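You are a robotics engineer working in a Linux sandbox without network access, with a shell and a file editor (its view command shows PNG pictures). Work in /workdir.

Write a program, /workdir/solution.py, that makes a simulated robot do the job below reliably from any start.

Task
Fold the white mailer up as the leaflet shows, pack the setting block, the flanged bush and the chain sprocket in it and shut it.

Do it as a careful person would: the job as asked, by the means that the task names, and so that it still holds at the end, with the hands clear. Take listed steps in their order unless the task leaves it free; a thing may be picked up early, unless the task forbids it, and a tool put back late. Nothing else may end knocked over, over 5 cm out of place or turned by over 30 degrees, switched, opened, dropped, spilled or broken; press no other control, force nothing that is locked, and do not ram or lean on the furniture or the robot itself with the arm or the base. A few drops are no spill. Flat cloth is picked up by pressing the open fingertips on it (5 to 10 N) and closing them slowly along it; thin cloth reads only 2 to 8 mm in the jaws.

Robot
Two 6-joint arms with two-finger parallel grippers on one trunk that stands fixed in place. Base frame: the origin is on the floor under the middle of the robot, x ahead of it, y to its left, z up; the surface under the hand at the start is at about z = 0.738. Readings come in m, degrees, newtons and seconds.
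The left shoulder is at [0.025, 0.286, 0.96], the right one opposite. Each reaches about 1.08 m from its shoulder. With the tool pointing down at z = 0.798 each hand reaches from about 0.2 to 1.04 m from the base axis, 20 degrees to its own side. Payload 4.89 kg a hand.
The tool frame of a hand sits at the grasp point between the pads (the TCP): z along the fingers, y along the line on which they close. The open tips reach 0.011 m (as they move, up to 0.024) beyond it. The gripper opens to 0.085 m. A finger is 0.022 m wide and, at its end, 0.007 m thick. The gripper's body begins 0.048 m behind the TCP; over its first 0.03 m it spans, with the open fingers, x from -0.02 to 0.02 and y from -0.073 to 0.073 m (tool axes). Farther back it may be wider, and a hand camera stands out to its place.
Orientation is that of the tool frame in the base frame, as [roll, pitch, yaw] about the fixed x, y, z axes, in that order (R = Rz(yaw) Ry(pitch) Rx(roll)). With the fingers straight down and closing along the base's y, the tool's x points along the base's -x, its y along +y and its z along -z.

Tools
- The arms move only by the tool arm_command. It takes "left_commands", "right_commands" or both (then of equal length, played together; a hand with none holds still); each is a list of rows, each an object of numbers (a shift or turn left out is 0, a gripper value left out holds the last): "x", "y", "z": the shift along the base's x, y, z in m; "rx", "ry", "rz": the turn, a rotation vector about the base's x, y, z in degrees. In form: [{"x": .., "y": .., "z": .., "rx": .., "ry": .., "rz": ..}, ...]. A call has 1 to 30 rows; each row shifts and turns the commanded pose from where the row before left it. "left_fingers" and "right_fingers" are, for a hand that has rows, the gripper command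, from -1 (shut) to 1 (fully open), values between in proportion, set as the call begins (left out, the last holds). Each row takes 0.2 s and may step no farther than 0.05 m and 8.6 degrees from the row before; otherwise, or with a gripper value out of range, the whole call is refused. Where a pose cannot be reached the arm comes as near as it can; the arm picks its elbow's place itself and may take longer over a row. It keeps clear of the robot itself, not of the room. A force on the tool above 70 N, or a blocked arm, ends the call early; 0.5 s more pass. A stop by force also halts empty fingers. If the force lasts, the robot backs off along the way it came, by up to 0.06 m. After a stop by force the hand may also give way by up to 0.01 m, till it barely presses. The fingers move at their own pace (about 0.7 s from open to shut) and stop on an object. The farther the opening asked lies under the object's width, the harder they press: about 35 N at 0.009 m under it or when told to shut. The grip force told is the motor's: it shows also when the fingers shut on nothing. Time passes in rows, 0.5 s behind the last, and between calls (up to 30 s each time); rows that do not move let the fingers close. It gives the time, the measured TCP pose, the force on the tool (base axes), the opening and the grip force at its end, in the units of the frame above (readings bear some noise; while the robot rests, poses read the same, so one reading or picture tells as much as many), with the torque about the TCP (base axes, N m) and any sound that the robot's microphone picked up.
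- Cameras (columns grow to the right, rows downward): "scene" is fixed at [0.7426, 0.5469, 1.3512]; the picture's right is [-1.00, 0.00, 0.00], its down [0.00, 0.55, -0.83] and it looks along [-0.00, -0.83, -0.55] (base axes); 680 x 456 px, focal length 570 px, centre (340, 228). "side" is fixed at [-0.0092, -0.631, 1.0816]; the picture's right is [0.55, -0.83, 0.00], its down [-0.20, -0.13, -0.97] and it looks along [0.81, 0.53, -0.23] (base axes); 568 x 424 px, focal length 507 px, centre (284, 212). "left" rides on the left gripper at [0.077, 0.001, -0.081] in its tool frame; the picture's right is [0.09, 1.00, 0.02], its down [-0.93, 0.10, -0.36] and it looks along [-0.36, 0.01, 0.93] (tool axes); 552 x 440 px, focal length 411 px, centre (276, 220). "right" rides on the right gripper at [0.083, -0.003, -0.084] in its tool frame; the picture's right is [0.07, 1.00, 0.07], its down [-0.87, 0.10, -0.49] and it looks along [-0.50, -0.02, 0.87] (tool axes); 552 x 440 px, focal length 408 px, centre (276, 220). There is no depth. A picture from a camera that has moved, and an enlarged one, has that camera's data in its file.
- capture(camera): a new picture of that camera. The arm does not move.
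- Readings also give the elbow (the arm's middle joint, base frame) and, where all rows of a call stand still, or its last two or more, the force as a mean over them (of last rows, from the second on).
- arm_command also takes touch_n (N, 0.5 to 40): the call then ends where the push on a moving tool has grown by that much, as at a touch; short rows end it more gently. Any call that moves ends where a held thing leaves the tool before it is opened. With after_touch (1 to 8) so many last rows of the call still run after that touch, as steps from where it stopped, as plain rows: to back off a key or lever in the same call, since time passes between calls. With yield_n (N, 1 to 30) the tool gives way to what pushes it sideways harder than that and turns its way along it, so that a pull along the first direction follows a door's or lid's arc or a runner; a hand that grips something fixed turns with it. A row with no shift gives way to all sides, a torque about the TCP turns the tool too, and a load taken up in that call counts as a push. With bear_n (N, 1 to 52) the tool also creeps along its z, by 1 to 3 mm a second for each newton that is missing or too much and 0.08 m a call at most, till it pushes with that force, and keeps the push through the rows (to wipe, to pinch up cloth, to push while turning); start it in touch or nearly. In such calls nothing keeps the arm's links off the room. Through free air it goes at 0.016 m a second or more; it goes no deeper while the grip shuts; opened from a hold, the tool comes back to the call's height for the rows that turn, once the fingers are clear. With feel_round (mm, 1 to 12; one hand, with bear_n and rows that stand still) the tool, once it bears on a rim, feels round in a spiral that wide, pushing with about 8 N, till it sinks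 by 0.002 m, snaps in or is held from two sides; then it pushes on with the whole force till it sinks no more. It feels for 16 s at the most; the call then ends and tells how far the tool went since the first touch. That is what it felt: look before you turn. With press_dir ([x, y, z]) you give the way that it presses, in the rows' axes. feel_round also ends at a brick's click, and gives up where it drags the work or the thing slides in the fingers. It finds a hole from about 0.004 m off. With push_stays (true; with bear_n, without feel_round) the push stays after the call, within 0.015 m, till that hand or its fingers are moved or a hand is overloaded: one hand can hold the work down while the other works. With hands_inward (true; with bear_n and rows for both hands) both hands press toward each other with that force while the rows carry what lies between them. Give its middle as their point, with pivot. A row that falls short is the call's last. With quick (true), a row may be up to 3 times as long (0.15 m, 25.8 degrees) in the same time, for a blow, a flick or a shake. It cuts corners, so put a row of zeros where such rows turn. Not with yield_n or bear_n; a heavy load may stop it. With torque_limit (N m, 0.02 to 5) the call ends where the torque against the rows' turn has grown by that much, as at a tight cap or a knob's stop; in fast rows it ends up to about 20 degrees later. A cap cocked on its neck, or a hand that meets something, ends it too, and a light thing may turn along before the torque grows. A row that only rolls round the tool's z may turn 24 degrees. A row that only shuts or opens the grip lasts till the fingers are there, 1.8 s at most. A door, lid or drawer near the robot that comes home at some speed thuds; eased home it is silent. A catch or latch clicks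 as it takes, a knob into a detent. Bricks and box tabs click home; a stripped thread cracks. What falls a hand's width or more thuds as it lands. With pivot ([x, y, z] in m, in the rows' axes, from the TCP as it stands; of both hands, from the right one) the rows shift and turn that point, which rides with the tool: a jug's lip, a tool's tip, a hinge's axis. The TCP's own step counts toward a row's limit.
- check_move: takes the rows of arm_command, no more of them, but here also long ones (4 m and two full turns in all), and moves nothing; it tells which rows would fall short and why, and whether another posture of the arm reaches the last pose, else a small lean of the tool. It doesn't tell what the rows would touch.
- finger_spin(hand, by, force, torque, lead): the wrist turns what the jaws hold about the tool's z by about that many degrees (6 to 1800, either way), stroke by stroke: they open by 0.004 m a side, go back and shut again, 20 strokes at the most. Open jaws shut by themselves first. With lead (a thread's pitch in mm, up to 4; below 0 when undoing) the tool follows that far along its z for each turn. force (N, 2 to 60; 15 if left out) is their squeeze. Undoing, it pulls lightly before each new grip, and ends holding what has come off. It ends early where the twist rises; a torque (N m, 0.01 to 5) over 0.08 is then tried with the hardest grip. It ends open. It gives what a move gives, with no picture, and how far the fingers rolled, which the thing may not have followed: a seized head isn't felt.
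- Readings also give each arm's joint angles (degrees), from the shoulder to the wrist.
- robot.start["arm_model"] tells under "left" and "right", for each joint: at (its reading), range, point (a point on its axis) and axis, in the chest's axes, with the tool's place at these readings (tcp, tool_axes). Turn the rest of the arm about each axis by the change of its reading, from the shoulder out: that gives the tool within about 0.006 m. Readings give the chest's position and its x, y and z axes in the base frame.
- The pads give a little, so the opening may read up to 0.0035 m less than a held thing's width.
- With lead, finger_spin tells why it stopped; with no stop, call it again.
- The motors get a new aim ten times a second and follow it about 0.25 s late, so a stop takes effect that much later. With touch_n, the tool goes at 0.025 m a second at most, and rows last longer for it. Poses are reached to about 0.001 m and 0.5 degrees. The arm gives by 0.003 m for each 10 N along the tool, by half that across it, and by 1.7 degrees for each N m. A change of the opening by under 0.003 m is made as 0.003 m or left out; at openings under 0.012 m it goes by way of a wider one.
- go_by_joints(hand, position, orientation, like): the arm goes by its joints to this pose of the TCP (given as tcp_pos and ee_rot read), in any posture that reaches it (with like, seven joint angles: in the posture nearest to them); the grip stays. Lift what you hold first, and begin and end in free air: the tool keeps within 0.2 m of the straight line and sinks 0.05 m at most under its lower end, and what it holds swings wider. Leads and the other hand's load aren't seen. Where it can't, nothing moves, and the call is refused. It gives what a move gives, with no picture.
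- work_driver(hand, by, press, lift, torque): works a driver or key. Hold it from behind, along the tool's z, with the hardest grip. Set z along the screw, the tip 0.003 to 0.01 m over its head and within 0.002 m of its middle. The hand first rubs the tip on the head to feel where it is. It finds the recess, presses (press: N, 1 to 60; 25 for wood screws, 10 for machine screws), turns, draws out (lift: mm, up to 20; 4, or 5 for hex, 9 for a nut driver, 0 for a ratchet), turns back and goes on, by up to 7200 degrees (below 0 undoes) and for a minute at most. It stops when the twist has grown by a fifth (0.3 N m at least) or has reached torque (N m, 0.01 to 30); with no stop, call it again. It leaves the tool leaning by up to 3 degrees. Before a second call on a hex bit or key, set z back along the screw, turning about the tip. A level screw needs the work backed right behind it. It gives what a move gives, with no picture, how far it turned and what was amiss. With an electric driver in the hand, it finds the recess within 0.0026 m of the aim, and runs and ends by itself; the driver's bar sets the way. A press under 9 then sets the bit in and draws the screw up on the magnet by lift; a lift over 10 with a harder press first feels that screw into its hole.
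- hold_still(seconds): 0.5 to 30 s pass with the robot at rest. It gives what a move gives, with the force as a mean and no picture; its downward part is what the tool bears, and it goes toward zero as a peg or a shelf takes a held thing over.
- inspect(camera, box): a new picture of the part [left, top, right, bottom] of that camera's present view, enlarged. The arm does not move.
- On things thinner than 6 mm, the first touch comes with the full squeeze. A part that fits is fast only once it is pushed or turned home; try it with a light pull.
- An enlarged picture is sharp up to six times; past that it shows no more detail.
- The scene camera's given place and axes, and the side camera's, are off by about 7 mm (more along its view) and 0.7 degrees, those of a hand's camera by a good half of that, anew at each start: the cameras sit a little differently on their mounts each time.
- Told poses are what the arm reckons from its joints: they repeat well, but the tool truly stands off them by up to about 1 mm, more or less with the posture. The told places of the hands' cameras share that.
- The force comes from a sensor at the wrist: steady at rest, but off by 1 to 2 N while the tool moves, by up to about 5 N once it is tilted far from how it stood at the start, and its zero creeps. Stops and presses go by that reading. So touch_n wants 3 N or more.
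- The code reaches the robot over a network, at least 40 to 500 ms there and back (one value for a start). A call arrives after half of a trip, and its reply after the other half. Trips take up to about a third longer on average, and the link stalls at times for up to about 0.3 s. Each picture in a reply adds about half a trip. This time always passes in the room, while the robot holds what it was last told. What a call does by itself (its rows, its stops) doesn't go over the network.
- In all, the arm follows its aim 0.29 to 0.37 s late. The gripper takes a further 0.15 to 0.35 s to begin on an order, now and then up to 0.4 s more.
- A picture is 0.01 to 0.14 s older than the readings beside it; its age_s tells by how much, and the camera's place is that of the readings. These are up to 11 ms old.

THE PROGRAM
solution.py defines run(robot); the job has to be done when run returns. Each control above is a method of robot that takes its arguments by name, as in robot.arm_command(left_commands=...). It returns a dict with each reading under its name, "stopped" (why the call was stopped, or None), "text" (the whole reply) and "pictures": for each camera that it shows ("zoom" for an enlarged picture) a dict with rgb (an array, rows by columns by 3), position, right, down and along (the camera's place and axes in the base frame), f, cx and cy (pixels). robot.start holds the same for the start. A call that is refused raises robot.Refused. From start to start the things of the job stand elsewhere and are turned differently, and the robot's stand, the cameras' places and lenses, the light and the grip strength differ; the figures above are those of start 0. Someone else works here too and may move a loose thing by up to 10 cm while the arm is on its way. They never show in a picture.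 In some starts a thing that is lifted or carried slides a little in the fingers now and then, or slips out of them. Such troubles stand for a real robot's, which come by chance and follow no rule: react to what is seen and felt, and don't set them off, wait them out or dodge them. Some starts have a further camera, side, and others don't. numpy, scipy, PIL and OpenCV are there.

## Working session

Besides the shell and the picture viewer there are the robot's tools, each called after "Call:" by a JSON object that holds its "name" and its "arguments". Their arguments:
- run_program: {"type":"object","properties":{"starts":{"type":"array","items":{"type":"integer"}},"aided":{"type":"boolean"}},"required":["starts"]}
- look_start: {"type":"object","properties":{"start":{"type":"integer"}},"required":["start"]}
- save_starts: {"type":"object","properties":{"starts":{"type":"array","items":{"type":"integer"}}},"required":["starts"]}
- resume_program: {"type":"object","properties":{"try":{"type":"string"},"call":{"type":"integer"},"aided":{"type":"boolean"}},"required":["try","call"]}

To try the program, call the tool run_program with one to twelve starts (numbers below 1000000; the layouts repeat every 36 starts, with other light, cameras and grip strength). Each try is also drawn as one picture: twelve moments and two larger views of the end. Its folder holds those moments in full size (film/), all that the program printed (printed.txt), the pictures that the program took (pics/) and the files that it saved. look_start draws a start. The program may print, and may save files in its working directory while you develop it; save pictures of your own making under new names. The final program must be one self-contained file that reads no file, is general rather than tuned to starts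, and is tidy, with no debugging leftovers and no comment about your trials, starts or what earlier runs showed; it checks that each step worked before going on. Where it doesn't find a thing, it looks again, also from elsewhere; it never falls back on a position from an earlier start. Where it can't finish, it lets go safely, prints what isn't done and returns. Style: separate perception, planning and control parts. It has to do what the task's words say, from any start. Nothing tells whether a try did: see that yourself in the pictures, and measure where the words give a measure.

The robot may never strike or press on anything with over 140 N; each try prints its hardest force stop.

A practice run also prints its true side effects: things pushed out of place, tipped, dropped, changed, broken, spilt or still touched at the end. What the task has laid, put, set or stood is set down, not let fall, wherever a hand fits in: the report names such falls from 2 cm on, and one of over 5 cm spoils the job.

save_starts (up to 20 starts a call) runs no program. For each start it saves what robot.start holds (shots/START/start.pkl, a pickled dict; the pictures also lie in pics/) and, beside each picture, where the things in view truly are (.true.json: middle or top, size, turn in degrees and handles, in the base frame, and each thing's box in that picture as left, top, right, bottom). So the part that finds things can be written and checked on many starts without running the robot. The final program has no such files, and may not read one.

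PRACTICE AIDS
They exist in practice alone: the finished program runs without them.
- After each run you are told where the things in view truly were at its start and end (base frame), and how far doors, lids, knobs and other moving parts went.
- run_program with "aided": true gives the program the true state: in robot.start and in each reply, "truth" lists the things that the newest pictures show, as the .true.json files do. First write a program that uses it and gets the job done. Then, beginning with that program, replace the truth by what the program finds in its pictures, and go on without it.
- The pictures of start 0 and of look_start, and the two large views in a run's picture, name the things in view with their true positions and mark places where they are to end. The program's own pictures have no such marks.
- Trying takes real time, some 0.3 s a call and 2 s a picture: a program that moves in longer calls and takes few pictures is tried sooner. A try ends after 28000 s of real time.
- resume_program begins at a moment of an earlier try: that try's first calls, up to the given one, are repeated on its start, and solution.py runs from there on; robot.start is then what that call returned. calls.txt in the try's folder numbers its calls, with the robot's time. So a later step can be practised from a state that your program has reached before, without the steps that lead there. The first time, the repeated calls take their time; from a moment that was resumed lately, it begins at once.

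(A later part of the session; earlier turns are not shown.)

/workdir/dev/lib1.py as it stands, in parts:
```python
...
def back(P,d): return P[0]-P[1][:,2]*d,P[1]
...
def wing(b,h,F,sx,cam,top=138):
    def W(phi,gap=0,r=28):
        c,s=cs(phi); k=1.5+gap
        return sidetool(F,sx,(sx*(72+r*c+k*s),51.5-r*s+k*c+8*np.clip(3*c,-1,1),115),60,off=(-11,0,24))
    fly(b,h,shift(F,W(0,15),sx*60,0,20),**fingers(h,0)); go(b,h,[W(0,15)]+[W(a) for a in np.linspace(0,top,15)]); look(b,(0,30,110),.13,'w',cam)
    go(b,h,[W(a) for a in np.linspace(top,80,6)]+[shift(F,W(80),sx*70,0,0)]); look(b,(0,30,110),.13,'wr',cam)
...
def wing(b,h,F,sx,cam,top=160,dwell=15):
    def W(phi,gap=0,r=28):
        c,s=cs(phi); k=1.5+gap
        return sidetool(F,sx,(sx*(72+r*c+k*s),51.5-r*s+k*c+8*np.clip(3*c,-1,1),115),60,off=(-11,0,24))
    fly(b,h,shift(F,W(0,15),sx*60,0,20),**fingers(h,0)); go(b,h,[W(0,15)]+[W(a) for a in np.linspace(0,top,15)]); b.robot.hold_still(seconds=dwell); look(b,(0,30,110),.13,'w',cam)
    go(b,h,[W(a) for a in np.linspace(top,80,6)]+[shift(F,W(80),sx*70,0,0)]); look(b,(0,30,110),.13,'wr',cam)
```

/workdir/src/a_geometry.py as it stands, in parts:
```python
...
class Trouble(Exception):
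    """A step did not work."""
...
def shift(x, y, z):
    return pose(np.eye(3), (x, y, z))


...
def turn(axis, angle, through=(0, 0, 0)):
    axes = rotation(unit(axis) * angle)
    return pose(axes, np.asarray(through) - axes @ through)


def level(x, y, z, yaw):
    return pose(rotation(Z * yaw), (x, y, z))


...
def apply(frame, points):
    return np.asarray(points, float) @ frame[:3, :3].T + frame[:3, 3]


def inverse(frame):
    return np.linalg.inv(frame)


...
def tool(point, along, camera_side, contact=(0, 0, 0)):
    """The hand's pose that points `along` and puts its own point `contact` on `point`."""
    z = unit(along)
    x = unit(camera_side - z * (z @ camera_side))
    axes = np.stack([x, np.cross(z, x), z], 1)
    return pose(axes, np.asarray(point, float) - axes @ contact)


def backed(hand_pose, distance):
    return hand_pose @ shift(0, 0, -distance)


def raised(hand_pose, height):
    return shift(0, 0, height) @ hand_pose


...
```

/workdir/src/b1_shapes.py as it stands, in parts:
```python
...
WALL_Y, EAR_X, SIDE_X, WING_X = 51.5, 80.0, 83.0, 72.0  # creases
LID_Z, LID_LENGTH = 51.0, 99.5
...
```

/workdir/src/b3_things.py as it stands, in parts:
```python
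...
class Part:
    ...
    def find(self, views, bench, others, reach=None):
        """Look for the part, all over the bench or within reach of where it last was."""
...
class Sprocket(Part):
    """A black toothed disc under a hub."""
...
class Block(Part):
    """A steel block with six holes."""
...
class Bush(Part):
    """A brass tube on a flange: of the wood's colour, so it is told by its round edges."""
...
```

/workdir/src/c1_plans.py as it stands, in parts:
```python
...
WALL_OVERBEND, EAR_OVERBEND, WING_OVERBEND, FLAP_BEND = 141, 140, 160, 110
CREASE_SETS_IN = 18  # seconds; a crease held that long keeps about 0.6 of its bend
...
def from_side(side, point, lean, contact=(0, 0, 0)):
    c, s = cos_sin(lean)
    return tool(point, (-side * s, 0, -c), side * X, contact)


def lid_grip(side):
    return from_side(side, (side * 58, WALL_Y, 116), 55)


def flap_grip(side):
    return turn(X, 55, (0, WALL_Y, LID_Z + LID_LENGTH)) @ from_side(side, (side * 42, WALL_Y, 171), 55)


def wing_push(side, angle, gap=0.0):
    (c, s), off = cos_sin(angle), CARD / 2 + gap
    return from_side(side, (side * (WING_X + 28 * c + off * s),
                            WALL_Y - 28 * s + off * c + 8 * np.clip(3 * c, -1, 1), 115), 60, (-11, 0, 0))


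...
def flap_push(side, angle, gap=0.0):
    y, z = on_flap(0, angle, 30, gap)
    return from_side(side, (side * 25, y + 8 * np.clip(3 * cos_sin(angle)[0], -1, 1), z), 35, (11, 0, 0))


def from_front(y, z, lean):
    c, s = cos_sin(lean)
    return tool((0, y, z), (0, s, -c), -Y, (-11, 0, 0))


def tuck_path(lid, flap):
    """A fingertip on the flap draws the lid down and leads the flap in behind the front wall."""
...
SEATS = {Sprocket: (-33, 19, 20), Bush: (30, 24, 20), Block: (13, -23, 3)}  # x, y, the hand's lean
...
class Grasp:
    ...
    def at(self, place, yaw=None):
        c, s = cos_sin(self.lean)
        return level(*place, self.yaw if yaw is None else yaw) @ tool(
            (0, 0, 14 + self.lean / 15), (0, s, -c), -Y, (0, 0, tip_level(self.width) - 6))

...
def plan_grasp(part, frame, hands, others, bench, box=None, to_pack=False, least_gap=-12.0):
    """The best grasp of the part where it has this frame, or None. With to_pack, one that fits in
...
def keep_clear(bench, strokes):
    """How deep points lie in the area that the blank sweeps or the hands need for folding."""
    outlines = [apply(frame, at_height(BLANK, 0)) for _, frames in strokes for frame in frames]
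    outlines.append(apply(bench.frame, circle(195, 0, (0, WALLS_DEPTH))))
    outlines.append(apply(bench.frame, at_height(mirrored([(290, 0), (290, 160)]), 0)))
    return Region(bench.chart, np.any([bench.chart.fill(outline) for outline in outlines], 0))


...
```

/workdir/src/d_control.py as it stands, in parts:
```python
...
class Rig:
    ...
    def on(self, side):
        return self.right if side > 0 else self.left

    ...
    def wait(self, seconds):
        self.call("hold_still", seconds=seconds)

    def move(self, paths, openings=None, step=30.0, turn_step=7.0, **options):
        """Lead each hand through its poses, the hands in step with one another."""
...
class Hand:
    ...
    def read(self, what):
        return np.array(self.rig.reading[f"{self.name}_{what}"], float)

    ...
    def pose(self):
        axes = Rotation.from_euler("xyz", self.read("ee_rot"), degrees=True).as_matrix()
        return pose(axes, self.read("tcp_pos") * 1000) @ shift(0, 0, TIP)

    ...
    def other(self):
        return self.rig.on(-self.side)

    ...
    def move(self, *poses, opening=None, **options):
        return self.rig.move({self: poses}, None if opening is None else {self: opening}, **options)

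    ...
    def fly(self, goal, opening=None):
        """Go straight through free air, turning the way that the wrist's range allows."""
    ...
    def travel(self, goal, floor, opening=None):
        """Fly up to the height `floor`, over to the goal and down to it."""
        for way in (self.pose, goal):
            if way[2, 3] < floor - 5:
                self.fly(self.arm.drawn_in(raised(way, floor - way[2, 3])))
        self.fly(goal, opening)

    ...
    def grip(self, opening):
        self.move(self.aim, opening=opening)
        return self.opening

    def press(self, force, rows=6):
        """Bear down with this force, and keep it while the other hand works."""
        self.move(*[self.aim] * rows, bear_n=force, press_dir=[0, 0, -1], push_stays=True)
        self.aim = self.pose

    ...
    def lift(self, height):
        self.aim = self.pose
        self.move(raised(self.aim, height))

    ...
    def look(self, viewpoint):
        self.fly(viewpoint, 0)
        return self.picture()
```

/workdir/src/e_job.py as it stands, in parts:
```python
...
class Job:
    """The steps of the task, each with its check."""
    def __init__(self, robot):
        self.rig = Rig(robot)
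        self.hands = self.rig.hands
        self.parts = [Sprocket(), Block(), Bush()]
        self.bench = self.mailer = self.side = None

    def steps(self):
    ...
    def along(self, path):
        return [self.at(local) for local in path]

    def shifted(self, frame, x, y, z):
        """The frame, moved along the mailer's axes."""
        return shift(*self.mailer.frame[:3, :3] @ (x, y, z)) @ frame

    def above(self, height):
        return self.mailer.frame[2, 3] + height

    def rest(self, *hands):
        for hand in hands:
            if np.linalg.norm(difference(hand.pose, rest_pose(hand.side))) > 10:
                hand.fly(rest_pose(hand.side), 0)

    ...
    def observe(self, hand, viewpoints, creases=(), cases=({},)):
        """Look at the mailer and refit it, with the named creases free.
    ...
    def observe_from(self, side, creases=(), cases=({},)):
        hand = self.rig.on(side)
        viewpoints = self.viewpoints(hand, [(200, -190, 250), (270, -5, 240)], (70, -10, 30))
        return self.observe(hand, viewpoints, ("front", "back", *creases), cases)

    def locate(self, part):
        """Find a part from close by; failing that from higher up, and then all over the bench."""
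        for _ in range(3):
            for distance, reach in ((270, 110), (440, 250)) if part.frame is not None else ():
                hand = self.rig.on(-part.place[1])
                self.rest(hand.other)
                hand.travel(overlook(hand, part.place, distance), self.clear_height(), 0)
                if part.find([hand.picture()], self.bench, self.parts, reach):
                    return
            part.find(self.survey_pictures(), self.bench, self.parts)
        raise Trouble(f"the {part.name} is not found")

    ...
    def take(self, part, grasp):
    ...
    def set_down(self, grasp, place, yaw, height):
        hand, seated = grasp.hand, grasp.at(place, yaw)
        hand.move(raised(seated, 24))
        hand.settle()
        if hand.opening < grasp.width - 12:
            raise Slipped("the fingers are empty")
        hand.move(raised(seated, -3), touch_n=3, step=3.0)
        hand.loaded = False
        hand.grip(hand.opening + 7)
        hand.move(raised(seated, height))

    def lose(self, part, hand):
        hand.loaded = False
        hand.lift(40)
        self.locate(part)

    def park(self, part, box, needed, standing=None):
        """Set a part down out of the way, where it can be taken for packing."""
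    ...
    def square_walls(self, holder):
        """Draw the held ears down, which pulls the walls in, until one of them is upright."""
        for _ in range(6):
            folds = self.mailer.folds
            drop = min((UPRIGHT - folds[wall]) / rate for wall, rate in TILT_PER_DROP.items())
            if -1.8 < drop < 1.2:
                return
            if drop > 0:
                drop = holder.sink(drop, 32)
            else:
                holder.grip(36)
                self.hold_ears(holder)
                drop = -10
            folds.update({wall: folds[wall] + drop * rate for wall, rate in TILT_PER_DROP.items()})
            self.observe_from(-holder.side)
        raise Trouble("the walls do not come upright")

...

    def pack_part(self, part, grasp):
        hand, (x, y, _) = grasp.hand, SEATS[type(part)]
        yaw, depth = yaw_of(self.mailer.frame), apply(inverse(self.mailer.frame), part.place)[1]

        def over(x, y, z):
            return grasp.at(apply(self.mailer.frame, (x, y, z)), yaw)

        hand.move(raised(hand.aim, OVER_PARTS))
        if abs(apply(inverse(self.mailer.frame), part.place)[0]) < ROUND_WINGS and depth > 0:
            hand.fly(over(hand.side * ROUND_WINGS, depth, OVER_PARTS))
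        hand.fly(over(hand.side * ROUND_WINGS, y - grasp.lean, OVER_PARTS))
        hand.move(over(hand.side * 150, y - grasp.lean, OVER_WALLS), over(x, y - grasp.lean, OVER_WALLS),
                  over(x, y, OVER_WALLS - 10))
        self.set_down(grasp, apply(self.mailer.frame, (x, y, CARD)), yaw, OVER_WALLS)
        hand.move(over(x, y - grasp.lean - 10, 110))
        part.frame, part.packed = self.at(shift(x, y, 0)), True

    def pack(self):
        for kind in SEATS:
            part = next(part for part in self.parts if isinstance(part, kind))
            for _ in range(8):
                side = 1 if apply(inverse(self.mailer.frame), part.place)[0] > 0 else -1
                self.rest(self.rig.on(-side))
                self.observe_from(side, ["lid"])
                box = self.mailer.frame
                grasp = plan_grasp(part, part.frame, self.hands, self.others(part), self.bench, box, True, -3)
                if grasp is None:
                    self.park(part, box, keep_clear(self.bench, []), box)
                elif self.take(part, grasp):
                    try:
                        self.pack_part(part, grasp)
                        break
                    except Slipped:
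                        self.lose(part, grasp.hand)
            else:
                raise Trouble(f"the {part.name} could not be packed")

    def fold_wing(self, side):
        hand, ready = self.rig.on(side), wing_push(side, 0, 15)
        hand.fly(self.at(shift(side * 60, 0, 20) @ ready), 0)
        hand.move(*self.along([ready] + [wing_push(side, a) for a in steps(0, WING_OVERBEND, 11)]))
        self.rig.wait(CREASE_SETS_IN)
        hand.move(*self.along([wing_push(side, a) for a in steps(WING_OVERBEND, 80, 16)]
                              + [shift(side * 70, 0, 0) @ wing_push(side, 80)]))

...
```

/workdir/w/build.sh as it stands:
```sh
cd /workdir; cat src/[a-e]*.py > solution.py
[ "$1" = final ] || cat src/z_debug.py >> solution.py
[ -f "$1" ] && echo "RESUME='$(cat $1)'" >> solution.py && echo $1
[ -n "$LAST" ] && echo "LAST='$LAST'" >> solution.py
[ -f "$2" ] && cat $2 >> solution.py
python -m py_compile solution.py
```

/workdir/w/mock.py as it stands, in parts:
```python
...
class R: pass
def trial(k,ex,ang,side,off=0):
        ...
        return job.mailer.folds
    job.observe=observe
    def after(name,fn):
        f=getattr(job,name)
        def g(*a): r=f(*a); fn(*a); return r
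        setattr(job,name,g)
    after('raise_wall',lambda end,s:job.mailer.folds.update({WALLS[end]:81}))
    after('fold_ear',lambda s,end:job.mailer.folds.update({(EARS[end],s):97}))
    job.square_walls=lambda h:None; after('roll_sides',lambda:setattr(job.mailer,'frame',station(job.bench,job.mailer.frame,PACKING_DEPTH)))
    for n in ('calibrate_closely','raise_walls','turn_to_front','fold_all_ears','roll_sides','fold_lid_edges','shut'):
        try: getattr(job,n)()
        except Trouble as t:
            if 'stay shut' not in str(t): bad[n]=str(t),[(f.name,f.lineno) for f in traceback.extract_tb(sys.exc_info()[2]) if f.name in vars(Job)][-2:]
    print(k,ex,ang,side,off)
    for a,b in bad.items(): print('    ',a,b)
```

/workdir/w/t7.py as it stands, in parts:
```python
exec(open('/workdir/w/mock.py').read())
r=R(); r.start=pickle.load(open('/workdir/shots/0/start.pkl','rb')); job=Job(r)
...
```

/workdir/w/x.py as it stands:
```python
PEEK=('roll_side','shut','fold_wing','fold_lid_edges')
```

```bash
cd /workdir && cp -r src w/src_055 && python - <<'EOF'
import re
p='src/e_job.py'; s=open(p).read()
s=s.replace('''        for _ in range(6):
            folds = self.mailer.folds
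            drop = min(''','''        for _ in range(6):
            folds = self.observe_from(-holder.side)
            drop = min(''')
s=s.replace('''TILT_PER_DROP.items()})
            self.observe_from(-holder.side)
''','''TILT_PER_DROP.items()})
''')
s=s.replace("((270, 110), (440, 250))","((320, 110), (440, 250))")
a=s.index("    def pack(self):"); b=s.index("    def fold_wing(self")
s=s[:a]+'''    def check_packed(self, part, hand):
        view = hand.look(*self.viewpoints(hand, [(20, -110, 300)], (0, 0, 20)))
        if not part.find([view], self.bench, self.parts, 50):
            self.locate(part)
        x, y, _ = apply(inverse(self.mailer.frame), part.place)
        part.packed = abs(x) < EAR_X and abs(y) < WALL_Y

    def try_packing(self, part):
        side = 1 if apply(inverse(self.mailer.frame), part.place)[0] > 0 else -1
        self.rest(self.rig.on(-side))
        self.observe_from(side, ["lid"])
        box, others = self.mailer.frame, self.others(part)
        grasp = plan_grasp(part, part.frame, self.hands, others, self.bench, box, True, -3)
        if grasp is None:
            self.park(part, box, keep_clear(self.bench, []), box)
        elif self.take(part, grasp):
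            try:
                self.carry_in(part, grasp)
            except Slipped:
                self.lose(part, grasp.hand)
            self.check_packed(part, grasp.hand)

    def pack(self):
        for part in self.parts:
            for _ in range(8):
                self.try_packing(part)
                if part.packed:
                    break
            else:
                raise Trouble(f"the {part.name} could not be packed")

    def pinch(self, hand, grip):
        hand.fly(backed(self.at(grip), 80), 34)
        hand.fly(self.at(grip))
        if hand.grip(0) < 1:
            raise Trouble("the lid is not between the fingers")

    def let_go(self, hand):
        hand.grip(30)
        hand.move(backed(hand.aim, 90))

    def bend_flap(self, hand):
        self.pinch(hand.other, lid_grip(-hand.side))
        ready = flap_push(hand.side, 0, 15)
        hand.fly(self.at(shift(hand.side * 110, 0, 0) @ ready), 0)
        angles = [*steps(0, FLAP_BEND, 10), 100, 80, 60, 50]
        hand.move(*self.along([ready] + [flap_push(hand.side, angle) for angle in angles]))
        hand.move(backed(hand.aim, 70))
        self.let_go(hand.other)

    def fold_wing(self, hand):
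        side, folds = hand.side, self.mailer.folds
        self.pinch(hand.other, flap_grip(-side, folds["flap"]))
        ready = wing_push(side, 0, 15)
        hand.fly(self.at(shift(side * 60, 0, 20) @ ready), 0)
        hand.move(*self.along([ready] + [wing_push(side, a) for a in steps(0, WING_OVERBEND, 11)]))
        self.rig.wait(CREASE_SETS_IN)
        hand.move(*self.along([wing_push(side, a) for a in steps(WING_OVERBEND, 80, 16)]
                              + [shift(side * 70, 0, 0) @ wing_push(side, 80)]))
        self.let_go(hand.other)

    def observe_lid(self, *cases):
        """The lid's creases, which are as they last were or as in one of the cases."""
        hand = self.rig.on(-self.side)
        self.rest(hand.other)
        viewpoints = self.viewpoints(hand, [(250, -150, 270), (30, -250, 300)], (0, 0, 70))
        return self.observe(hand, viewpoints, ("lid", "flap", ("wing", -1), ("wing", 1)), ({}, *cases))

    def fold_lid_edges(self):
        """One hand steadies the lid while the other bends the flap or overbends a wing."""
        folds = self.observe_lid()
        for _ in range(7):
            open_wings = [hand for hand in self.hands if folds["wing", hand.side] < 87]
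            if folds["flap"] > 35 and not open_wings:
                return
            self.rest(*self.hands)
            if folds["flap"] > 35:
                self.fold_wing(open_wings[0])
                folds = self.observe_lid({("wing", open_wings[0].side): 95})
            else:
                self.bend_flap(self.rig.on(self.side))
                folds = self.observe_lid({"flap": 50})
        raise Trouble("the lid's flap or a wing does not stay folded")

    def tuck(self, hand):
        """Lead the flap in, while the other hand keeps the box from sliding back."""
        stop, folds = self.at(back_stop(-hand.side)), self.mailer.folds
        hand.other.fly(self.shifted(backed(stop, 130), 0, 15, 0), 0)
        hand.other.fly(self.shifted(stop, 0, 15, 0))
        hand.other.move(stop)
        path = self.along(tuck_path(folds["lid"], folds["flap"]))
        hand.travel(path[0], self.above(225), 0)
        hand.move(*path[1:])
        hand.move(self.at(from_front(-62, 54, 45)), step=4.0)
        hand.move(self.at(from_front(-75, 110, 25)))
        hand.other.move(self.shifted(stop, 0, 15, 0), self.shifted(backed(stop, 130), 0, 15, 0))

    def press_lid(self, hand):
        hand.travel(self.at(from_front(-25, 90, 0)), self.above(130), 0)
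        hand.move(self.at(from_front(-25, 53, 0)), touch_n=15, step=5.0)
        hand.press(8)
        hand.lift(80)

    def shut(self):
        hand, folds = self.rig.on(-self.side), self.mailer.folds
        for _ in range(8):
            if folds["lid"] > 62 and folds["flap"] > 80:
                self.press_lid(hand)
            else:
                self.tuck(hand)
            folds = self.observe_lid(LID_SPRUNG, LID_TUCKED, LID_SHUT)
            if folds["lid"] > 87:
                return self.rest(hand)
        raise Trouble("the lid does not stay shut")

    def withdraw(self, hand):
        """Set down what the hand carries, let go and draw back."""
        hand.aim = hand.pose
        if hand.loaded:
            hand.loaded = False
            hand.move(raised(hand.aim, self.above(5) - hand.aim[2, 3]), touch_n=4, step=5.0)
        hand.grip(hand.opening + 10)
        hand.move(backed(hand.aim, 90), touch_n=20)


def run(robot):
    job = Job(robot)
    todo = job.steps()
    try:
        while todo:
            todo[0][1]()
            todo.pop(0)
        print("The mailer is folded, packed and shut.")
    except Trouble as trouble:
        print(f"Stopped: {trouble}. Not done: {'; '.join(name for name, _ in todo)}.")
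        for hand in job.hands:
            try:
                job.withdraw(hand)
            except Trouble as further:
                print(f"The {hand.name} hand could not draw back: {further}.")
'''
s=s.replace("def pack_part(self","def carry_in(self").replace("part.frame, part.packed = self.at(shift(x, y, 0)), True","part.frame = self.at(shift(x, y, 0))")
s=s.replace("self.parts = [Sprocket(), Block(), Bush()]","self.parts = [kind() for kind in SEATS]")
s=s.replace('''        hand.loaded = False
        hand.lift(40)
''','''        hand.loaded = False
        part.frame = level(*hand.pose[:2, 3], self.above(0), 0)
        hand.lift(40)
''')
open(p,'w').write(s)
p='src/c1_plans.py'; s=open(p).read()
s=s.replace('''def flap_grip(side):
    return turn(X, 55, (0, WALL_Y, LID_Z + LID_LENGTH)) @ from_side(side, (side * 42, WALL_Y, 171), 55)
''','''def flap_grip(side, angle):
    return (turn(X, angle, (0, WALL_Y, LID_Z + LID_LENGTH))
            @ from_side(side, (side * 42, WALL_Y, 171), 55))
''')
s=s.replace('''def from_front(y''','''LID_SPRUNG, LID_TUCKED, LID_SHUT = (
    {"lid": lid, "flap": flap} for lid, flap in ((36, 56), (70, 102), (91, 89)))


def back_stop(side):
    return tool((side * 15, WALL_Y + 2, 34), (-side * 0.82, -0.36, -0.57), -Y, (11, 0, 0))


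def from_front(y''')
open(p,'w').write(s)
p='w/mock.py'; s=open(p).read()
s=s.replace("    job.square_walls=","    after('bend_flap',lambda h:job.mailer.folds.update(flap=50)); after('fold_wing',lambda h:job.mailer.folds.update({('wing',h.side):95})); after('tuck',lambda h:job.mailer.folds.update(LID_TUCKED)); after('press_lid',lambda h:job.mailer.folds.update(LID_SHUT))\n    job.square_walls=")
open(p,'w').write(s)
EOF
cat > w/t8.py <<'EOF'
exec(open('/workdir/w/mock.py').read())
from multiprocessing import Pool
def f(a): trial(*a)
with Pool(4) as p: p.map(f,[(0,ex,ang,-1 if ang>0 else 1) for ex in (580,630) for ang in (-15,-1,1,15)])
EOF
time python w/t8.py; nproc
```

```text
0 580 -1 1 0
0 630 -1 1 0
0 580 1 -1 0
0 630 -15 1 0
0 580 -15 1 0
0 630 15 -1 0
0 580 15 -1 0
0 630 1 -1 0
2
real	0m8.382s
user	0m15.798s
sys	0m0.243s
```

```bash
cd /workdir && echo "PEEK=('roll_side','tuck','press_lid')" > w/x.py && sh w/build.sh - w/x.py
```

```text
(no output)
```

Call:
{"name": "run_program", "arguments": {"starts": [37,38,39,41,42,43], "aided": true}}

```text
start 37: the program ran to its end; ended at 640 s after 277 calls; force stops 0; side effects: none; picture: runs/056_start37/film.png
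truly, at the start (base frame, m): white mailer middle [0.786, -0.014, 0.736], turned 117.0 degrees; setting block middle [0.981, 0.16, 0.744], turned -137.0 degrees; white mailer inside top [0.782, -0.016, 0.737], turned 117.0 degrees; flanged bush middle [0.64, -0.335, 0.745], turned -166.0 degrees; chain sprocket middle [0.999, 0.094, 0.743], turned -117.0 degrees; white mailer left lid wing middle [0.691, -0.162, 0.736], turned to 0.0 degrees (shut 90.0, open 0.0); white mailer right inner wall middle [0.713, 0.132, 0.736], turned to 0.0 degrees (shut 90.0, open 0.0); white mailer tuck flap middle [0.588, -0.113, 0.736], turned to -0.0 degrees (shut 90.0, open 0.0); white mailer right wall top middle [0.725, 0.108, 0.736], turned to 0.0 degrees (shut 90.0, open 0.0); white mailer left back ear middle [0.765, -0.139, 0.736], turned to 0.0 degrees (shut 90.0, open 0.0); white mailer lid middle [0.651, -0.081, 0.736], turned to -0.0 degrees (shut 90.0, open 0.0); white mailer right outer wall middle [0.737, 0.083, 0.736], turned to -0.0 degrees (shut 90.0, open 0.0); white mailer right back ear middle [0.673, 0.044, 0.736], turned to 0.0 degrees (shut 90.0, open 0.0); white mailer left inner wall middle [0.859, -0.159, 0.736], turned to -0.0 degrees (shut 90.0, open 0.0); white mailer left wall top middle [0.847, -0.135, 0.736], turned to -0.0 degrees (shut 90.0, open 0.0); white mailer right front ear middle [0.807, 0.111, 0.736], turned to -0.0 degrees (shut 90.0, open 0.0)
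truly, at the end (base frame, m): white mailer middle [0.652, -0.002, 0.736], turned -100.0 degrees; setting block middle [0.934, 0.192, 0.744], turned -136.0 degrees; white mailer inside top [0.656, -0.003, 0.737], turned -100.0 degrees; flanged bush middle [0.64, -0.335, 0.745], turned -166.0 degrees; chain sprocket middle [0.999, 0.094, 0.743], turned -117.0 degrees; white mailer left front ear middle [0.634, 0.082, 0.762], turned to 90.1 degrees (shut 90.0, open 0.0); white mailer front wall middle [0.598, 0.007, 0.76], turned to 82.4 degrees (shut 90.0, open 0.0); white mailer left back ear middle [0.699, 0.071, 0.762], turned to 90.0 degrees (shut 90.0, open 0.0); white mailer left outer wall middle [0.67, 0.104, 0.736], turned to 1.0 degrees (shut 90.0, open 0.0); white mailer left lid wing middle [0.735, 0.075, 0.834], turned to 0.0 degrees (shut 90.0, open 0.0); white mailer right lid wing middle [0.705, -0.102, 0.834], turned to -0.3 degrees (shut 90.0, open 0.0); white mailer left wall top middle [0.675, 0.132, 0.737], turned to 0.3 degrees (shut 90.0, open 0.0); white mailer tuck flap middle [0.731, -0.016, 0.903], turned to 0.0 degrees (shut 90.0, open 0.0); white mailer right inner wall middle [0.637, -0.091, 0.788], turned to 63.6 degrees (shut 90.0, open 0.0); white mailer left inner wall middle [0.679, 0.158, 0.738], turned to 0.3 degrees (shut 90.0, open 0.0); white mailer right wall top middle [0.634, -0.114, 0.778], turned to 48.3 degrees (shut 90.0, open 0.0)
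truly, parts that move: white mailer left lid wing turns from 90 (shut) to 0 (open) degrees: 0 at the start, 0 to 0 on the way, 0 at the end; white mailer right inner wall turns from 90 (shut) to 0 (open) degrees: 0 at the start, 0 to 111.9 on the way, 63.6 at the end; white mailer tuck flap turns from 90 (shut) to 0 (open) degrees: -0 at the start, -0 to -0 on the way, 0 at the end; white mailer right wall top turns from 90 (shut) to 0 (open) degrees: 0 at the start, 0 to 86.6 on the way, 48.3 at the end; white mailer left back ear turns from 90 (shut) to 0 (open) degrees: 0 at the start, -1.3 to 166.4 on the way, 90 at the end; white mailer lid turns from 90 (shut) to 0 (open) degrees: -0 at the start, -0.2 to 1.4 on the way, -0.2 at the end; white mailer right outer wall turns from 90 (shut) to 0 (open) degrees: -0 at the start, -2.3 to 90.4 on the way, 51.4 at the end; white mailer right back ear turns from 90 (shut) to 0 (open) degrees: 0 at the start, -5.4 to 166.4 on the way, 90.6 at the end
at call 273 ['roll_sides', 'roll_side']
Stopped: a side wall's tab did not click home. Not done: roll the side walls over the ears; pack the parts; fold the lid's wings and flap; shut the lid.

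start 38: the program ran to its end; ended at 751 s after 330 calls; force stops 0; side effects: none; picture: runs/056_start38/film.png
truly, at the start (base frame, m): white mailer middle [0.813, 0.107, 0.749], turned 119.0 degrees; setting block middle [0.927, -0.237, 0.757], turned -151.0 degrees; white mailer inside top [0.81, 0.105, 0.751], turned 119.0 degrees; flanged bush middle [0.813, 0.332, 0.757], turned 171.0 degrees; chain sprocket middle [0.637, 0.185, 0.757], turned 67.0 degrees; white mailer left lid wing middle [0.724, -0.044, 0.749], turned to 0.0 degrees (shut 90.0, open 0.0); white mailer tuck flap middle [0.619, 0.001, 0.749], turned to -0.0 degrees (shut 90.0, open 0.0); white mailer lid middle [0.681, 0.035, 0.749], turned to -0.0 degrees (shut 90.0, open 0.0); white mailer left back ear middle [0.797, -0.018, 0.749], turned to 0.0 degrees (shut 90.0, open 0.0); white mailer back wall middle [0.746, 0.07, 0.749], turned to -0.0 degrees (shut 90.0, open 0.0); white mailer right inner wall middle [0.735, 0.25, 0.749], turned to 0.0 degrees (shut 90.0, open 0.0); white mailer right lid wing middle [0.637, 0.112, 0.749], turned to 0.0 degrees (shut 90.0, open 0.0); white mailer right wall top middle [0.748, 0.226, 0.749], turned to -0.0 degrees (shut 90.0, open 0.0); white mailer left inner wall middle [0.892, -0.035, 0.749], turned to -0.0 degrees (shut 90.0, open 0.0); white mailer left wall top middle [0.879, -0.012, 0.749], turned to -0.0 degrees (shut 90.0, open 0.0); white mailer left outer wall middle [0.865, 0.013, 0.749], turned to -0.0 degrees (shut 90.0, open 0.0)
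truly, at the end (base frame, m): white mailer middle [0.635, 0.001, 0.749], turned -80.0 degrees; setting block middle [0.927, -0.237, 0.757], turned -151.0 degrees; white mailer inside top [0.639, 0.002, 0.751], turned -80.0 degrees; flanged bush middle [0.813, 0.332, 0.757], turned 171.0 degrees; chain sprocket middle [0.641, 0.367, 0.757], turned 67.0 degrees; white mailer left wall top middle [0.622, 0.081, 0.798], turned to 93.5 degrees (shut 90.0, open 0.0); white mailer left lid wing middle [0.674, 0.099, 0.849], turned to -0.2 degrees (shut 90.0, open 0.0); white mailer left front ear middle [0.592, 0.076, 0.773], turned to 89.4 degrees (shut 90.0, open 0.0); white mailer left inner wall middle [0.622, 0.077, 0.774], turned to 85.7 degrees (shut 90.0, open 0.0); white mailer left outer wall middle [0.621, 0.084, 0.774], turned to 89.4 degrees (shut 90.0, open 0.0); white mailer tuck flap middle [0.691, 0.011, 0.919], turned to 0.0 degrees (shut 90.0, open 0.0); white mailer right lid wing middle [0.704, -0.078, 0.849], turned to 0.0 degrees (shut 90.0, open 0.0); white mailer left back ear middle [0.651, 0.085, 0.773], turned to 89.4 degrees (shut 90.0, open 0.0); white mailer lid middle [0.689, 0.011, 0.848], turned to -0.2 degrees (shut 90.0, open 0.0); white mailer front wall middle [0.584, -0.007, 0.773], turned to 88.4 degrees (shut 90.0, open 0.0); white mailer right inner wall middle [0.65, -0.086, 0.798], turned to 63.2 degrees (shut 90.0, open 0.0)
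truly, parts that move: white mailer left lid wing turns from 90 (shut) to 0 (open) degrees: 0 at the start, -3.2 to 0 on the way, -0.2 at the end; white mailer tuck flap turns from 90 (shut) to 0 (open) degrees: -0 at the start, -0 to -0 on the way, 0 at the end; white mailer lid turns from 90 (shut) to 0 (open) degrees: -0 at the start, -0.2 to 1.7 on the way, -0.2 at the end; white mailer left back ear turns from 90 (shut) to 0 (open) degrees: 0 at the start, -4.8 to 167.4 on the way, 89.4 at the end; white mailer back wall turns from 90 (shut) to 0 (open) degrees: -0 at the start, -0 to 137.1 on the way, 87.9 at the end; white mailer right inner wall turns from 90 (shut) to 0 (open) degrees: 0 at the start, 0 to 111.1 on the way, 63.2 at the end; white mailer right lid wing turns from 90 (shut) to 0 (open) degrees: 0 at the start, 0 to 0 on the way, 0 at the end; white mailer right wall top turns from 90 (shut) to 0 (open) degrees: -0 at the start, -0.1 to 99.3 on the way, 54.4 at the end
at call 326 ['roll_sides', 'roll_side']
Stopped: a side wall's tab did not click home. Not done: roll the side walls over the ears; pack the parts; fold the lid's wings and flap; shut the lid.

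start 39: the program ran to its end; ended at 614 s after 272 calls; force stops 0; side effects: none; picture: runs/056_start39/film.png
truly, at the start (base frame, m): white mailer middle [0.805, 0.123, 0.744], turned 57.0 degrees; setting block middle [0.946, 0.418, 0.753], turned 108.0 degrees; white mailer inside top [0.801, 0.125, 0.746], turned 57.0 degrees; flanged bush middle [0.804, 0.324, 0.753], turned -122.0 degrees; chain sprocket middle [0.847, -0.275, 0.752], turned -119.0 degrees; white mailer tuck flap middle [0.619, 0.243, 0.744], turned to -0.0 degrees (shut 90.0, open 0.0); white mailer right lid wing middle [0.726, 0.28, 0.744], turned to 0.0 degrees (shut 90.0, open 0.0); white mailer lid middle [0.678, 0.204, 0.744], turned to -0.0 degrees (shut 90.0, open 0.0); white mailer left inner wall middle [0.716, -0.014, 0.744], turned to 0.0 degrees (shut 90.0, open 0.0); white mailer right back ear middle [0.797, 0.249, 0.744], turned to 0.0 degrees (shut 90.0, open 0.0); white mailer left wall top middle [0.731, 0.009, 0.744], turned to -0.0 degrees (shut 90.0, open 0.0); white mailer left back ear middle [0.686, 0.078, 0.744], turned to 0.0 degrees (shut 90.0, open 0.0); white mailer left lid wing middle [0.629, 0.13, 0.744], turned to 0.0 degrees (shut 90.0, open 0.0); white mailer back wall middle [0.741, 0.164, 0.744], turned to -0.0 degrees (shut 90.0, open 0.0); white mailer left outer wall middle [0.746, 0.032, 0.744], turned to -0.0 degrees (shut 90.0, open 0.0); white mailer left front ear middle [0.812, -0.003, 0.744], turned to -0.0 degrees (shut 90.0, open 0.0)
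truly, at the end (base frame, m): white mailer middle [0.634, -0.003, 0.744], turned -97.0 degrees; setting block middle [0.946, 0.418, 0.753], turned 108.0 degrees; white mailer inside top [0.638, -0.004, 0.746], turned -97.0 degrees; flanged bush middle [0.804, 0.324, 0.753], turned -122.0 degrees; chain sprocket middle [0.847, -0.275, 0.752], turned -119.0 degrees; white mailer left front ear middle [0.614, 0.08, 0.768], turned to 90.1 degrees (shut 90.0, open 0.0); white mailer front wall middle [0.582, 0.004, 0.768], turned to 87.5 degrees (shut 90.0, open 0.0); white mailer left lid wing middle [0.703, 0.078, 0.844], turned to 0.0 degrees (shut 90.0, open 0.0); white mailer tuck flap middle [0.695, -0.011, 0.914], turned to 0.0 degrees (shut 90.0, open 0.0); white mailer left back ear middle [0.675, 0.072, 0.769], turned to 90.2 degrees (shut 90.0, open 0.0); white mailer right lid wing middle [0.68, -0.099, 0.844], turned to -0.0 degrees (shut 90.0, open 0.0); white mailer left outer wall middle [0.648, 0.104, 0.745], turned to 1.0 degrees (shut 90.0, open 0.0); white mailer left wall top middle [0.652, 0.132, 0.745], turned to 0.1 degrees (shut 90.0, open 0.0); white mailer right wall top middle [0.624, -0.083, 0.795], turned to 70.3 degrees (shut 90.0, open 0.0); white mailer lid middle [0.691, -0.01, 0.843], turned to -0.2 degrees (shut 90.0, open 0.0); white mailer left inner wall middle [0.655, 0.159, 0.746], turned to 0.1 degrees (shut 90.0, open 0.0)
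truly, parts that move: white mailer tuck flap turns from 90 (shut) to 0 (open) degrees: -0 at the start, -0 to -0 on the way, 0 at the end; white mailer right lid wing turns from 90 (shut) to 0 (open) degrees: 0 at the start, -3.3 to 0.1 on the way, -0 at the end; white mailer lid turns from 90 (shut) to 0 (open) degrees: -0 at the start, -0.2 to 2.4 on the way, -0.2 at the end; white mailer left inner wall turns from 90 (shut) to 0 (open) degrees: 0 at the start, 0 to 0.2 on the way, 0.1 at the end; white mailer right back ear turns from 90 (shut) to 0 (open) degrees: 0 at the start, -3.8 to 170.6 on the way, 89.4 at the end; white mailer left wall top turns from 90 (shut) to 0 (open) degrees: -0 at the start, -0 to 0.1 on the way, 0.1 at the end; white mailer left back ear turns from 90 (shut) to 0 (open) degrees: 0 at the start, -1.4 to 166.5 on the way, 90.2 at the end; white mailer left lid wing turns from 90 (shut) to 0 (open) degrees: 0 at the start, 0 to 0 on the way, 0 at the end
at call 268 ['roll_sides', 'roll_side']
Stopped: a side wall's tab did not click home. Not done: roll the side walls over the ears; pack the parts; fold the lid's wings and flap; shut the lid.

start 41: the program ran to its end; ended at 1503 s after 703 calls; force stops 0; side effects: none; picture: runs/056_start41/film.png
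truly, at the start (base frame, m): white mailer middle [0.807, -0.12, 0.733], turned 81.0 degrees; setting block middle [1.015, 0.195, 0.742], turned 89.0 degrees; white mailer inside top [0.803, -0.12, 0.735], turned 81.0 degrees; flanged bush middle [0.84, 0.233, 0.741], turned -176.0 degrees; chain sprocket middle [0.782, -0.335, 0.741], turned 130.0 degrees; white mailer left lid wing middle [0.643, -0.186, 0.733], turned to 0.0 degrees (shut 90.0, open 0.0); white mailer left back ear middle [0.717, -0.21, 0.733], turned to 0.0 degrees (shut 90.0, open 0.0); white mailer left inner wall middle [0.782, -0.281, 0.733], turned to -0.0 degrees (shut 90.0, open 0.0); white mailer left wall top middle [0.786, -0.255, 0.733], turned to -0.0 degrees (shut 90.0, open 0.0); white mailer left outer wall middle [0.79, -0.227, 0.733], turned to -0.0 degrees (shut 90.0, open 0.0); white mailer right lid wing middle [0.671, -0.009, 0.733], turned to 0.0 degrees (shut 90.0, open 0.0); white mailer lid middle [0.658, -0.097, 0.733], turned to -0.0 degrees (shut 90.0, open 0.0); white mailer right back ear middle [0.749, -0.008, 0.733], turned to 0.0 degrees (shut 90.0, open 0.0); white mailer right inner wall middle [0.832, 0.041, 0.733], turned to 0.0 degrees (shut 90.0, open 0.0); white mailer back wall middle [0.732, -0.109, 0.733], turned to -0.0 degrees (shut 90.0, open 0.0); white mailer tuck flap middle [0.588, -0.086, 0.733], turned to -0.0 degrees (shut 90.0, open 0.0)
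truly, at the end (base frame, m): white mailer middle [0.738, -0.029, 0.733], turned -108.0 degrees; setting block middle [0.712, -0.034, 0.744], turned 72.0 degrees; white mailer inside top [0.742, -0.03, 0.735], turned -108.0 degrees; flanged bush middle [0.752, -0.065, 0.744], turned 178.0 degrees; chain sprocket middle [0.768, -0.004, 0.744], turned 112.0 degrees; white mailer tuck flap middle [0.694, -0.015, 0.843], turned to 50.1 degrees (shut 90.0, open 0.0); white mailer lid middle [0.75, -0.032, 0.814], turned to 48.5 degrees (shut 90.0, open 0.0); white mailer left lid wing middle [0.76, 0.039, 0.802], turned to 91.6 degrees (shut 90.0, open 0.0); white mailer right lid wing middle [0.717, -0.097, 0.802], turned to 90.8 degrees (shut 90.0, open 0.0); white mailer front wall middle [0.689, -0.013, 0.757], turned to 90.6 degrees (shut 90.0, open 0.0); white mailer left wall top middle [0.763, 0.048, 0.782], turned to 94.0 degrees (shut 90.0, open 0.0); white mailer right wall top middle [0.714, -0.105, 0.782], turned to 92.8 degrees (shut 90.0, open 0.0); white mailer left front ear middle [0.735, 0.057, 0.756], turned to 89.4 degrees (shut 90.0, open 0.0); white mailer right front ear middle [0.686, -0.096, 0.756], turned to 89.4 degrees (shut 90.0, open 0.0); white mailer left inner wall middle [0.762, 0.044, 0.758], turned to 85.2 degrees (shut 90.0, open 0.0); white mailer left outer wall middle [0.764, 0.051, 0.758], turned to 89.5 degrees (shut 90.0, open 0.0)
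truly, parts that move: white mailer left lid wing turns from 90 (shut) to 0 (open) degrees: 0 at the start, 0 to 153 on the way, 91.6 at the end; white mailer left back ear turns from 90 (shut) to 0 (open) degrees: 0 at the start, -1.4 to 172 on the way, 89.4 at the end; white mailer left inner wall turns from 90 (shut) to 0 (open) degrees: -0 at the start, -0 to 109.6 on the way, 85.2 at the end; white mailer left wall top turns from 90 (shut) to 0 (open) degrees: -0 at the start, -0 to 99.3 on the way, 94 at the end; white mailer left outer wall turns from 90 (shut) to 0 (open) degrees: -0 at the start, -0.6 to 90.4 on the way, 89.5 at the end; white mailer right lid wing turns from 90 (shut) to 0 (open) degrees: 0 at the start, -3.6 to 151.7 on the way, 90.8 at the end; white mailer lid turns from 90 (shut) to 0 (open) degrees: -0 at the start, -0.7 to 80.6 on the way, 48.5 at the end; white mailer right back ear turns from 90 (shut) to 0 (open) degrees: 0 at the start, -4.2 to 166.5 on the way, 89.4 at the end
at call 699 ['shut']
Stopped: the lid does not stay shut. Not done: shut the lid.

start 42: the program ran to its end; ended at 711 s after 343 calls; force stops 0; side effects: none; picture: runs/056_start42/film.png
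truly, at the start (base frame, m): white mailer middle [0.759, 0.001, 0.737], turned -95.0 degrees; setting block middle [0.861, 0.27, 0.746], turned 178.0 degrees; white mailer inside top [0.763, 0.0, 0.739], turned -95.0 degrees; flanged bush middle [0.678, -0.256, 0.745], turned 151.0 degrees; chain sprocket middle [0.748, 0.228, 0.744], turned 10.0 degrees; white mailer right inner wall middle [0.746, -0.162, 0.737], turned to 0.0 degrees (shut 90.0, open 0.0); white mailer right front ear middle [0.676, -0.095, 0.737], turned to -0.0 degrees (shut 90.0, open 0.0); white mailer right wall top middle [0.748, -0.135, 0.737], turned to -0.0 degrees (shut 90.0, open 0.0); white mailer right outer wall middle [0.75, -0.107, 0.737], turned to -0.0 degrees (shut 90.0, open 0.0); white mailer right back ear middle [0.825, -0.107, 0.737], turned to 0.0 degrees (shut 90.0, open 0.0); white mailer front wall middle [0.683, 0.007, 0.737], turned to 0.0 degrees (shut 90.0, open 0.0); white mailer left inner wall middle [0.771, 0.163, 0.737], turned to 0.0 degrees (shut 90.0, open 0.0); white mailer left front ear middle [0.692, 0.108, 0.737], turned to -0.0 degrees (shut 90.0, open 0.0); white mailer left wall top middle [0.769, 0.136, 0.737], turned to -0.0 degrees (shut 90.0, open 0.0); white mailer left outer wall middle [0.767, 0.108, 0.737], turned to -0.0 degrees (shut 90.0, open 0.0); white mailer right lid wing middle [0.903, -0.101, 0.737], turned to 0.0 degrees (shut 90.0, open 0.0)
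truly, at the end (base frame, m): white mailer middle [0.614, 0.0, 0.737], turned -85.0 degrees; setting block middle [0.861, 0.27, 0.746], turned 178.0 degrees; white mailer inside top [0.618, 0.0, 0.739], turned -85.0 degrees; flanged bush middle [0.706, -0.353, 0.745], turned 151.0 degrees; chain sprocket middle [0.774, 0.354, 0.744], turned 10.0 degrees; white mailer left wall top middle [0.607, 0.079, 0.786], turned to 93.4 degrees (shut 90.0, open 0.0); white mailer left lid wing middle [0.661, 0.093, 0.837], turned to -0.2 degrees (shut 90.0, open 0.0); white mailer left front ear middle [0.578, 0.077, 0.761], turned to 89.4 degrees (shut 90.0, open 0.0); white mailer left inner wall middle [0.608, 0.076, 0.762], turned to 85.8 degrees (shut 90.0, open 0.0); white mailer left outer wall middle [0.607, 0.083, 0.762], turned to 89.4 degrees (shut 90.0, open 0.0); white mailer tuck flap middle [0.671, 0.004, 0.907], turned to 0.0 degrees (shut 90.0, open 0.0); white mailer right lid wing middle [0.676, -0.085, 0.837], turned to 0.1 degrees (shut 90.0, open 0.0); white mailer left back ear middle [0.637, 0.082, 0.761], turned to 89.4 degrees (shut 90.0, open 0.0); white mailer lid middle [0.669, 0.004, 0.836], turned to -0.2 degrees (shut 90.0, open 0.0); white mailer front wall middle [0.562, -0.005, 0.761], turned to 88.4 degrees (shut 90.0, open 0.0); white mailer right inner wall middle [0.622, -0.089, 0.788], turned to 62.1 degrees (shut 90.0, open 0.0)
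truly, parts that move: white mailer right inner wall turns from 90 (shut) to 0 (open) degrees: 0 at the start, 0 to 110.8 on the way, 62.1 at the end; white mailer right front ear turns from 90 (shut) to 0 (open) degrees: -0 at the start, -5.5 to 164.9 on the way, 89.6 at the end; white mailer right wall top turns from 90 (shut) to 0 (open) degrees: -0 at the start, -0 to 99.3 on the way, 52.7 at the end; white mailer right outer wall turns from 90 (shut) to 0 (open) degrees: -0 at the start, -0.6 to 90.4 on the way, 51.2 at the end; white mailer right back ear turns from 90 (shut) to 0 (open) degrees: 0 at the start, -1.3 to 166.9 on the way, 89.7 at the end; white mailer front wall turns from 90 (shut) to 0 (open) degrees: 0 at the start, 0 to 137.5 on the way, 88.4 at the end; white mailer left inner wall turns from 90 (shut) to 0 (open) degrees: 0 at the start, 0 to 109.6 on the way, 85.8 at the end; white mailer left front ear turns from 90 (shut) to 0 (open) degrees: -0 at the start, -2.6 to 166 on the way, 89.4 at the end
at call 339 ['roll_sides', 'roll_side']
Stopped: a side wall's tab did not click home. Not done: roll the side walls over the ears; pack the parts; fold the lid's wings and flap; shut the lid.

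start 43: the program ran to its end; ended at 1125 s after 527 calls; force stops 0; side effects: none; picture: runs/056_start43/film.png
truly, at the start (base frame, m): white mailer middle [0.738, 0.024, 0.747], turned -106.0 degrees; setting block middle [0.929, 0.189, 0.756], turned -30.0 degrees; white mailer inside top [0.741, 0.022, 0.748], turned -106.0 degrees; flanged bush middle [0.969, -0.182, 0.756], turned 167.0 degrees; chain sprocket middle [0.688, 0.291, 0.755], turned -122.0 degrees; white mailer right inner wall middle [0.693, -0.133, 0.747], turned to 0.0 degrees (shut 90.0, open 0.0); white mailer right wall top middle [0.7, -0.107, 0.747], turned to -0.0 degrees (shut 90.0, open 0.0); white mailer right outer wall middle [0.708, -0.08, 0.747], turned to -0.0 degrees (shut 90.0, open 0.0); white mailer right front ear middle [0.638, -0.054, 0.747], turned to -0.0 degrees (shut 90.0, open 0.0); white mailer right back ear middle [0.781, -0.095, 0.747], turned to 0.0 degrees (shut 90.0, open 0.0); white mailer front wall middle [0.665, 0.044, 0.747], turned to 0.0 degrees (shut 90.0, open 0.0); white mailer right lid wing middle [0.859, -0.104, 0.747], turned to 0.0 degrees (shut 90.0, open 0.0); white mailer left front ear middle [0.694, 0.142, 0.747], turned to -0.0 degrees (shut 90.0, open 0.0); white mailer left inner wall middle [0.782, 0.18, 0.747], turned to 0.0 degrees (shut 90.0, open 0.0); white mailer back wall middle [0.811, 0.003, 0.747], turned to -0.0 degrees (shut 90.0, open 0.0); white mailer left wall top middle [0.775, 0.154, 0.747], turned to -0.0 degrees (shut 90.0, open 0.0)
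truly, at the end (base frame, m): white mailer middle [0.694, 0.009, 0.747], turned -86.0 degrees; setting block middle [0.67, -0.006, 0.759], turned -86.0 degrees; white mailer inside top [0.698, 0.01, 0.748], turned -86.0 degrees; flanged bush middle [0.719, -0.019, 0.759], turned 155.0 degrees; chain sprocket middle [0.716, 0.043, 0.757], turned -114.0 degrees
truly, parts that move: white mailer right inner wall turns from 90 (shut) to 0 (open) degrees: 0 at the start, -0.1 to 109.1 on the way, 84.9 at the end; white mailer right wall top turns from 90 (shut) to 0 (open) degrees: -0 at the start, -0.1 to 99.4 on the way, 94.3 at the end; white mailer right outer wall turns from 90 (shut) to 0 (open) degrees: -0 at the start, -0.6 to 90.5 on the way, 89.4 at the end; white mailer right front ear turns from 90 (shut) to 0 (open) degrees: -0 at the start, -4.3 to 172 on the way, 89.4 at the end; white mailer right back ear turns from 90 (shut) to 0 (open) degrees: 0 at the start, -1.4 to 171.5 on the way, 89.4 at the end; white mailer front wall turns from 90 (shut) to 0 (open) degrees: 0 at the start, 0 to 137.1 on the way, 89.3 at the end; white mailer right lid wing turns from 90 (shut) to 0 (open) degrees: 0 at the start, 0 to 151.1 on the way, 90.5 at the end; white mailer left front ear turns from 90 (shut) to 0 (open) degrees: -0 at the start, -2.8 to 165.4 on the way, 89.4 at the end
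The mailer is folded, packed and shut.
```

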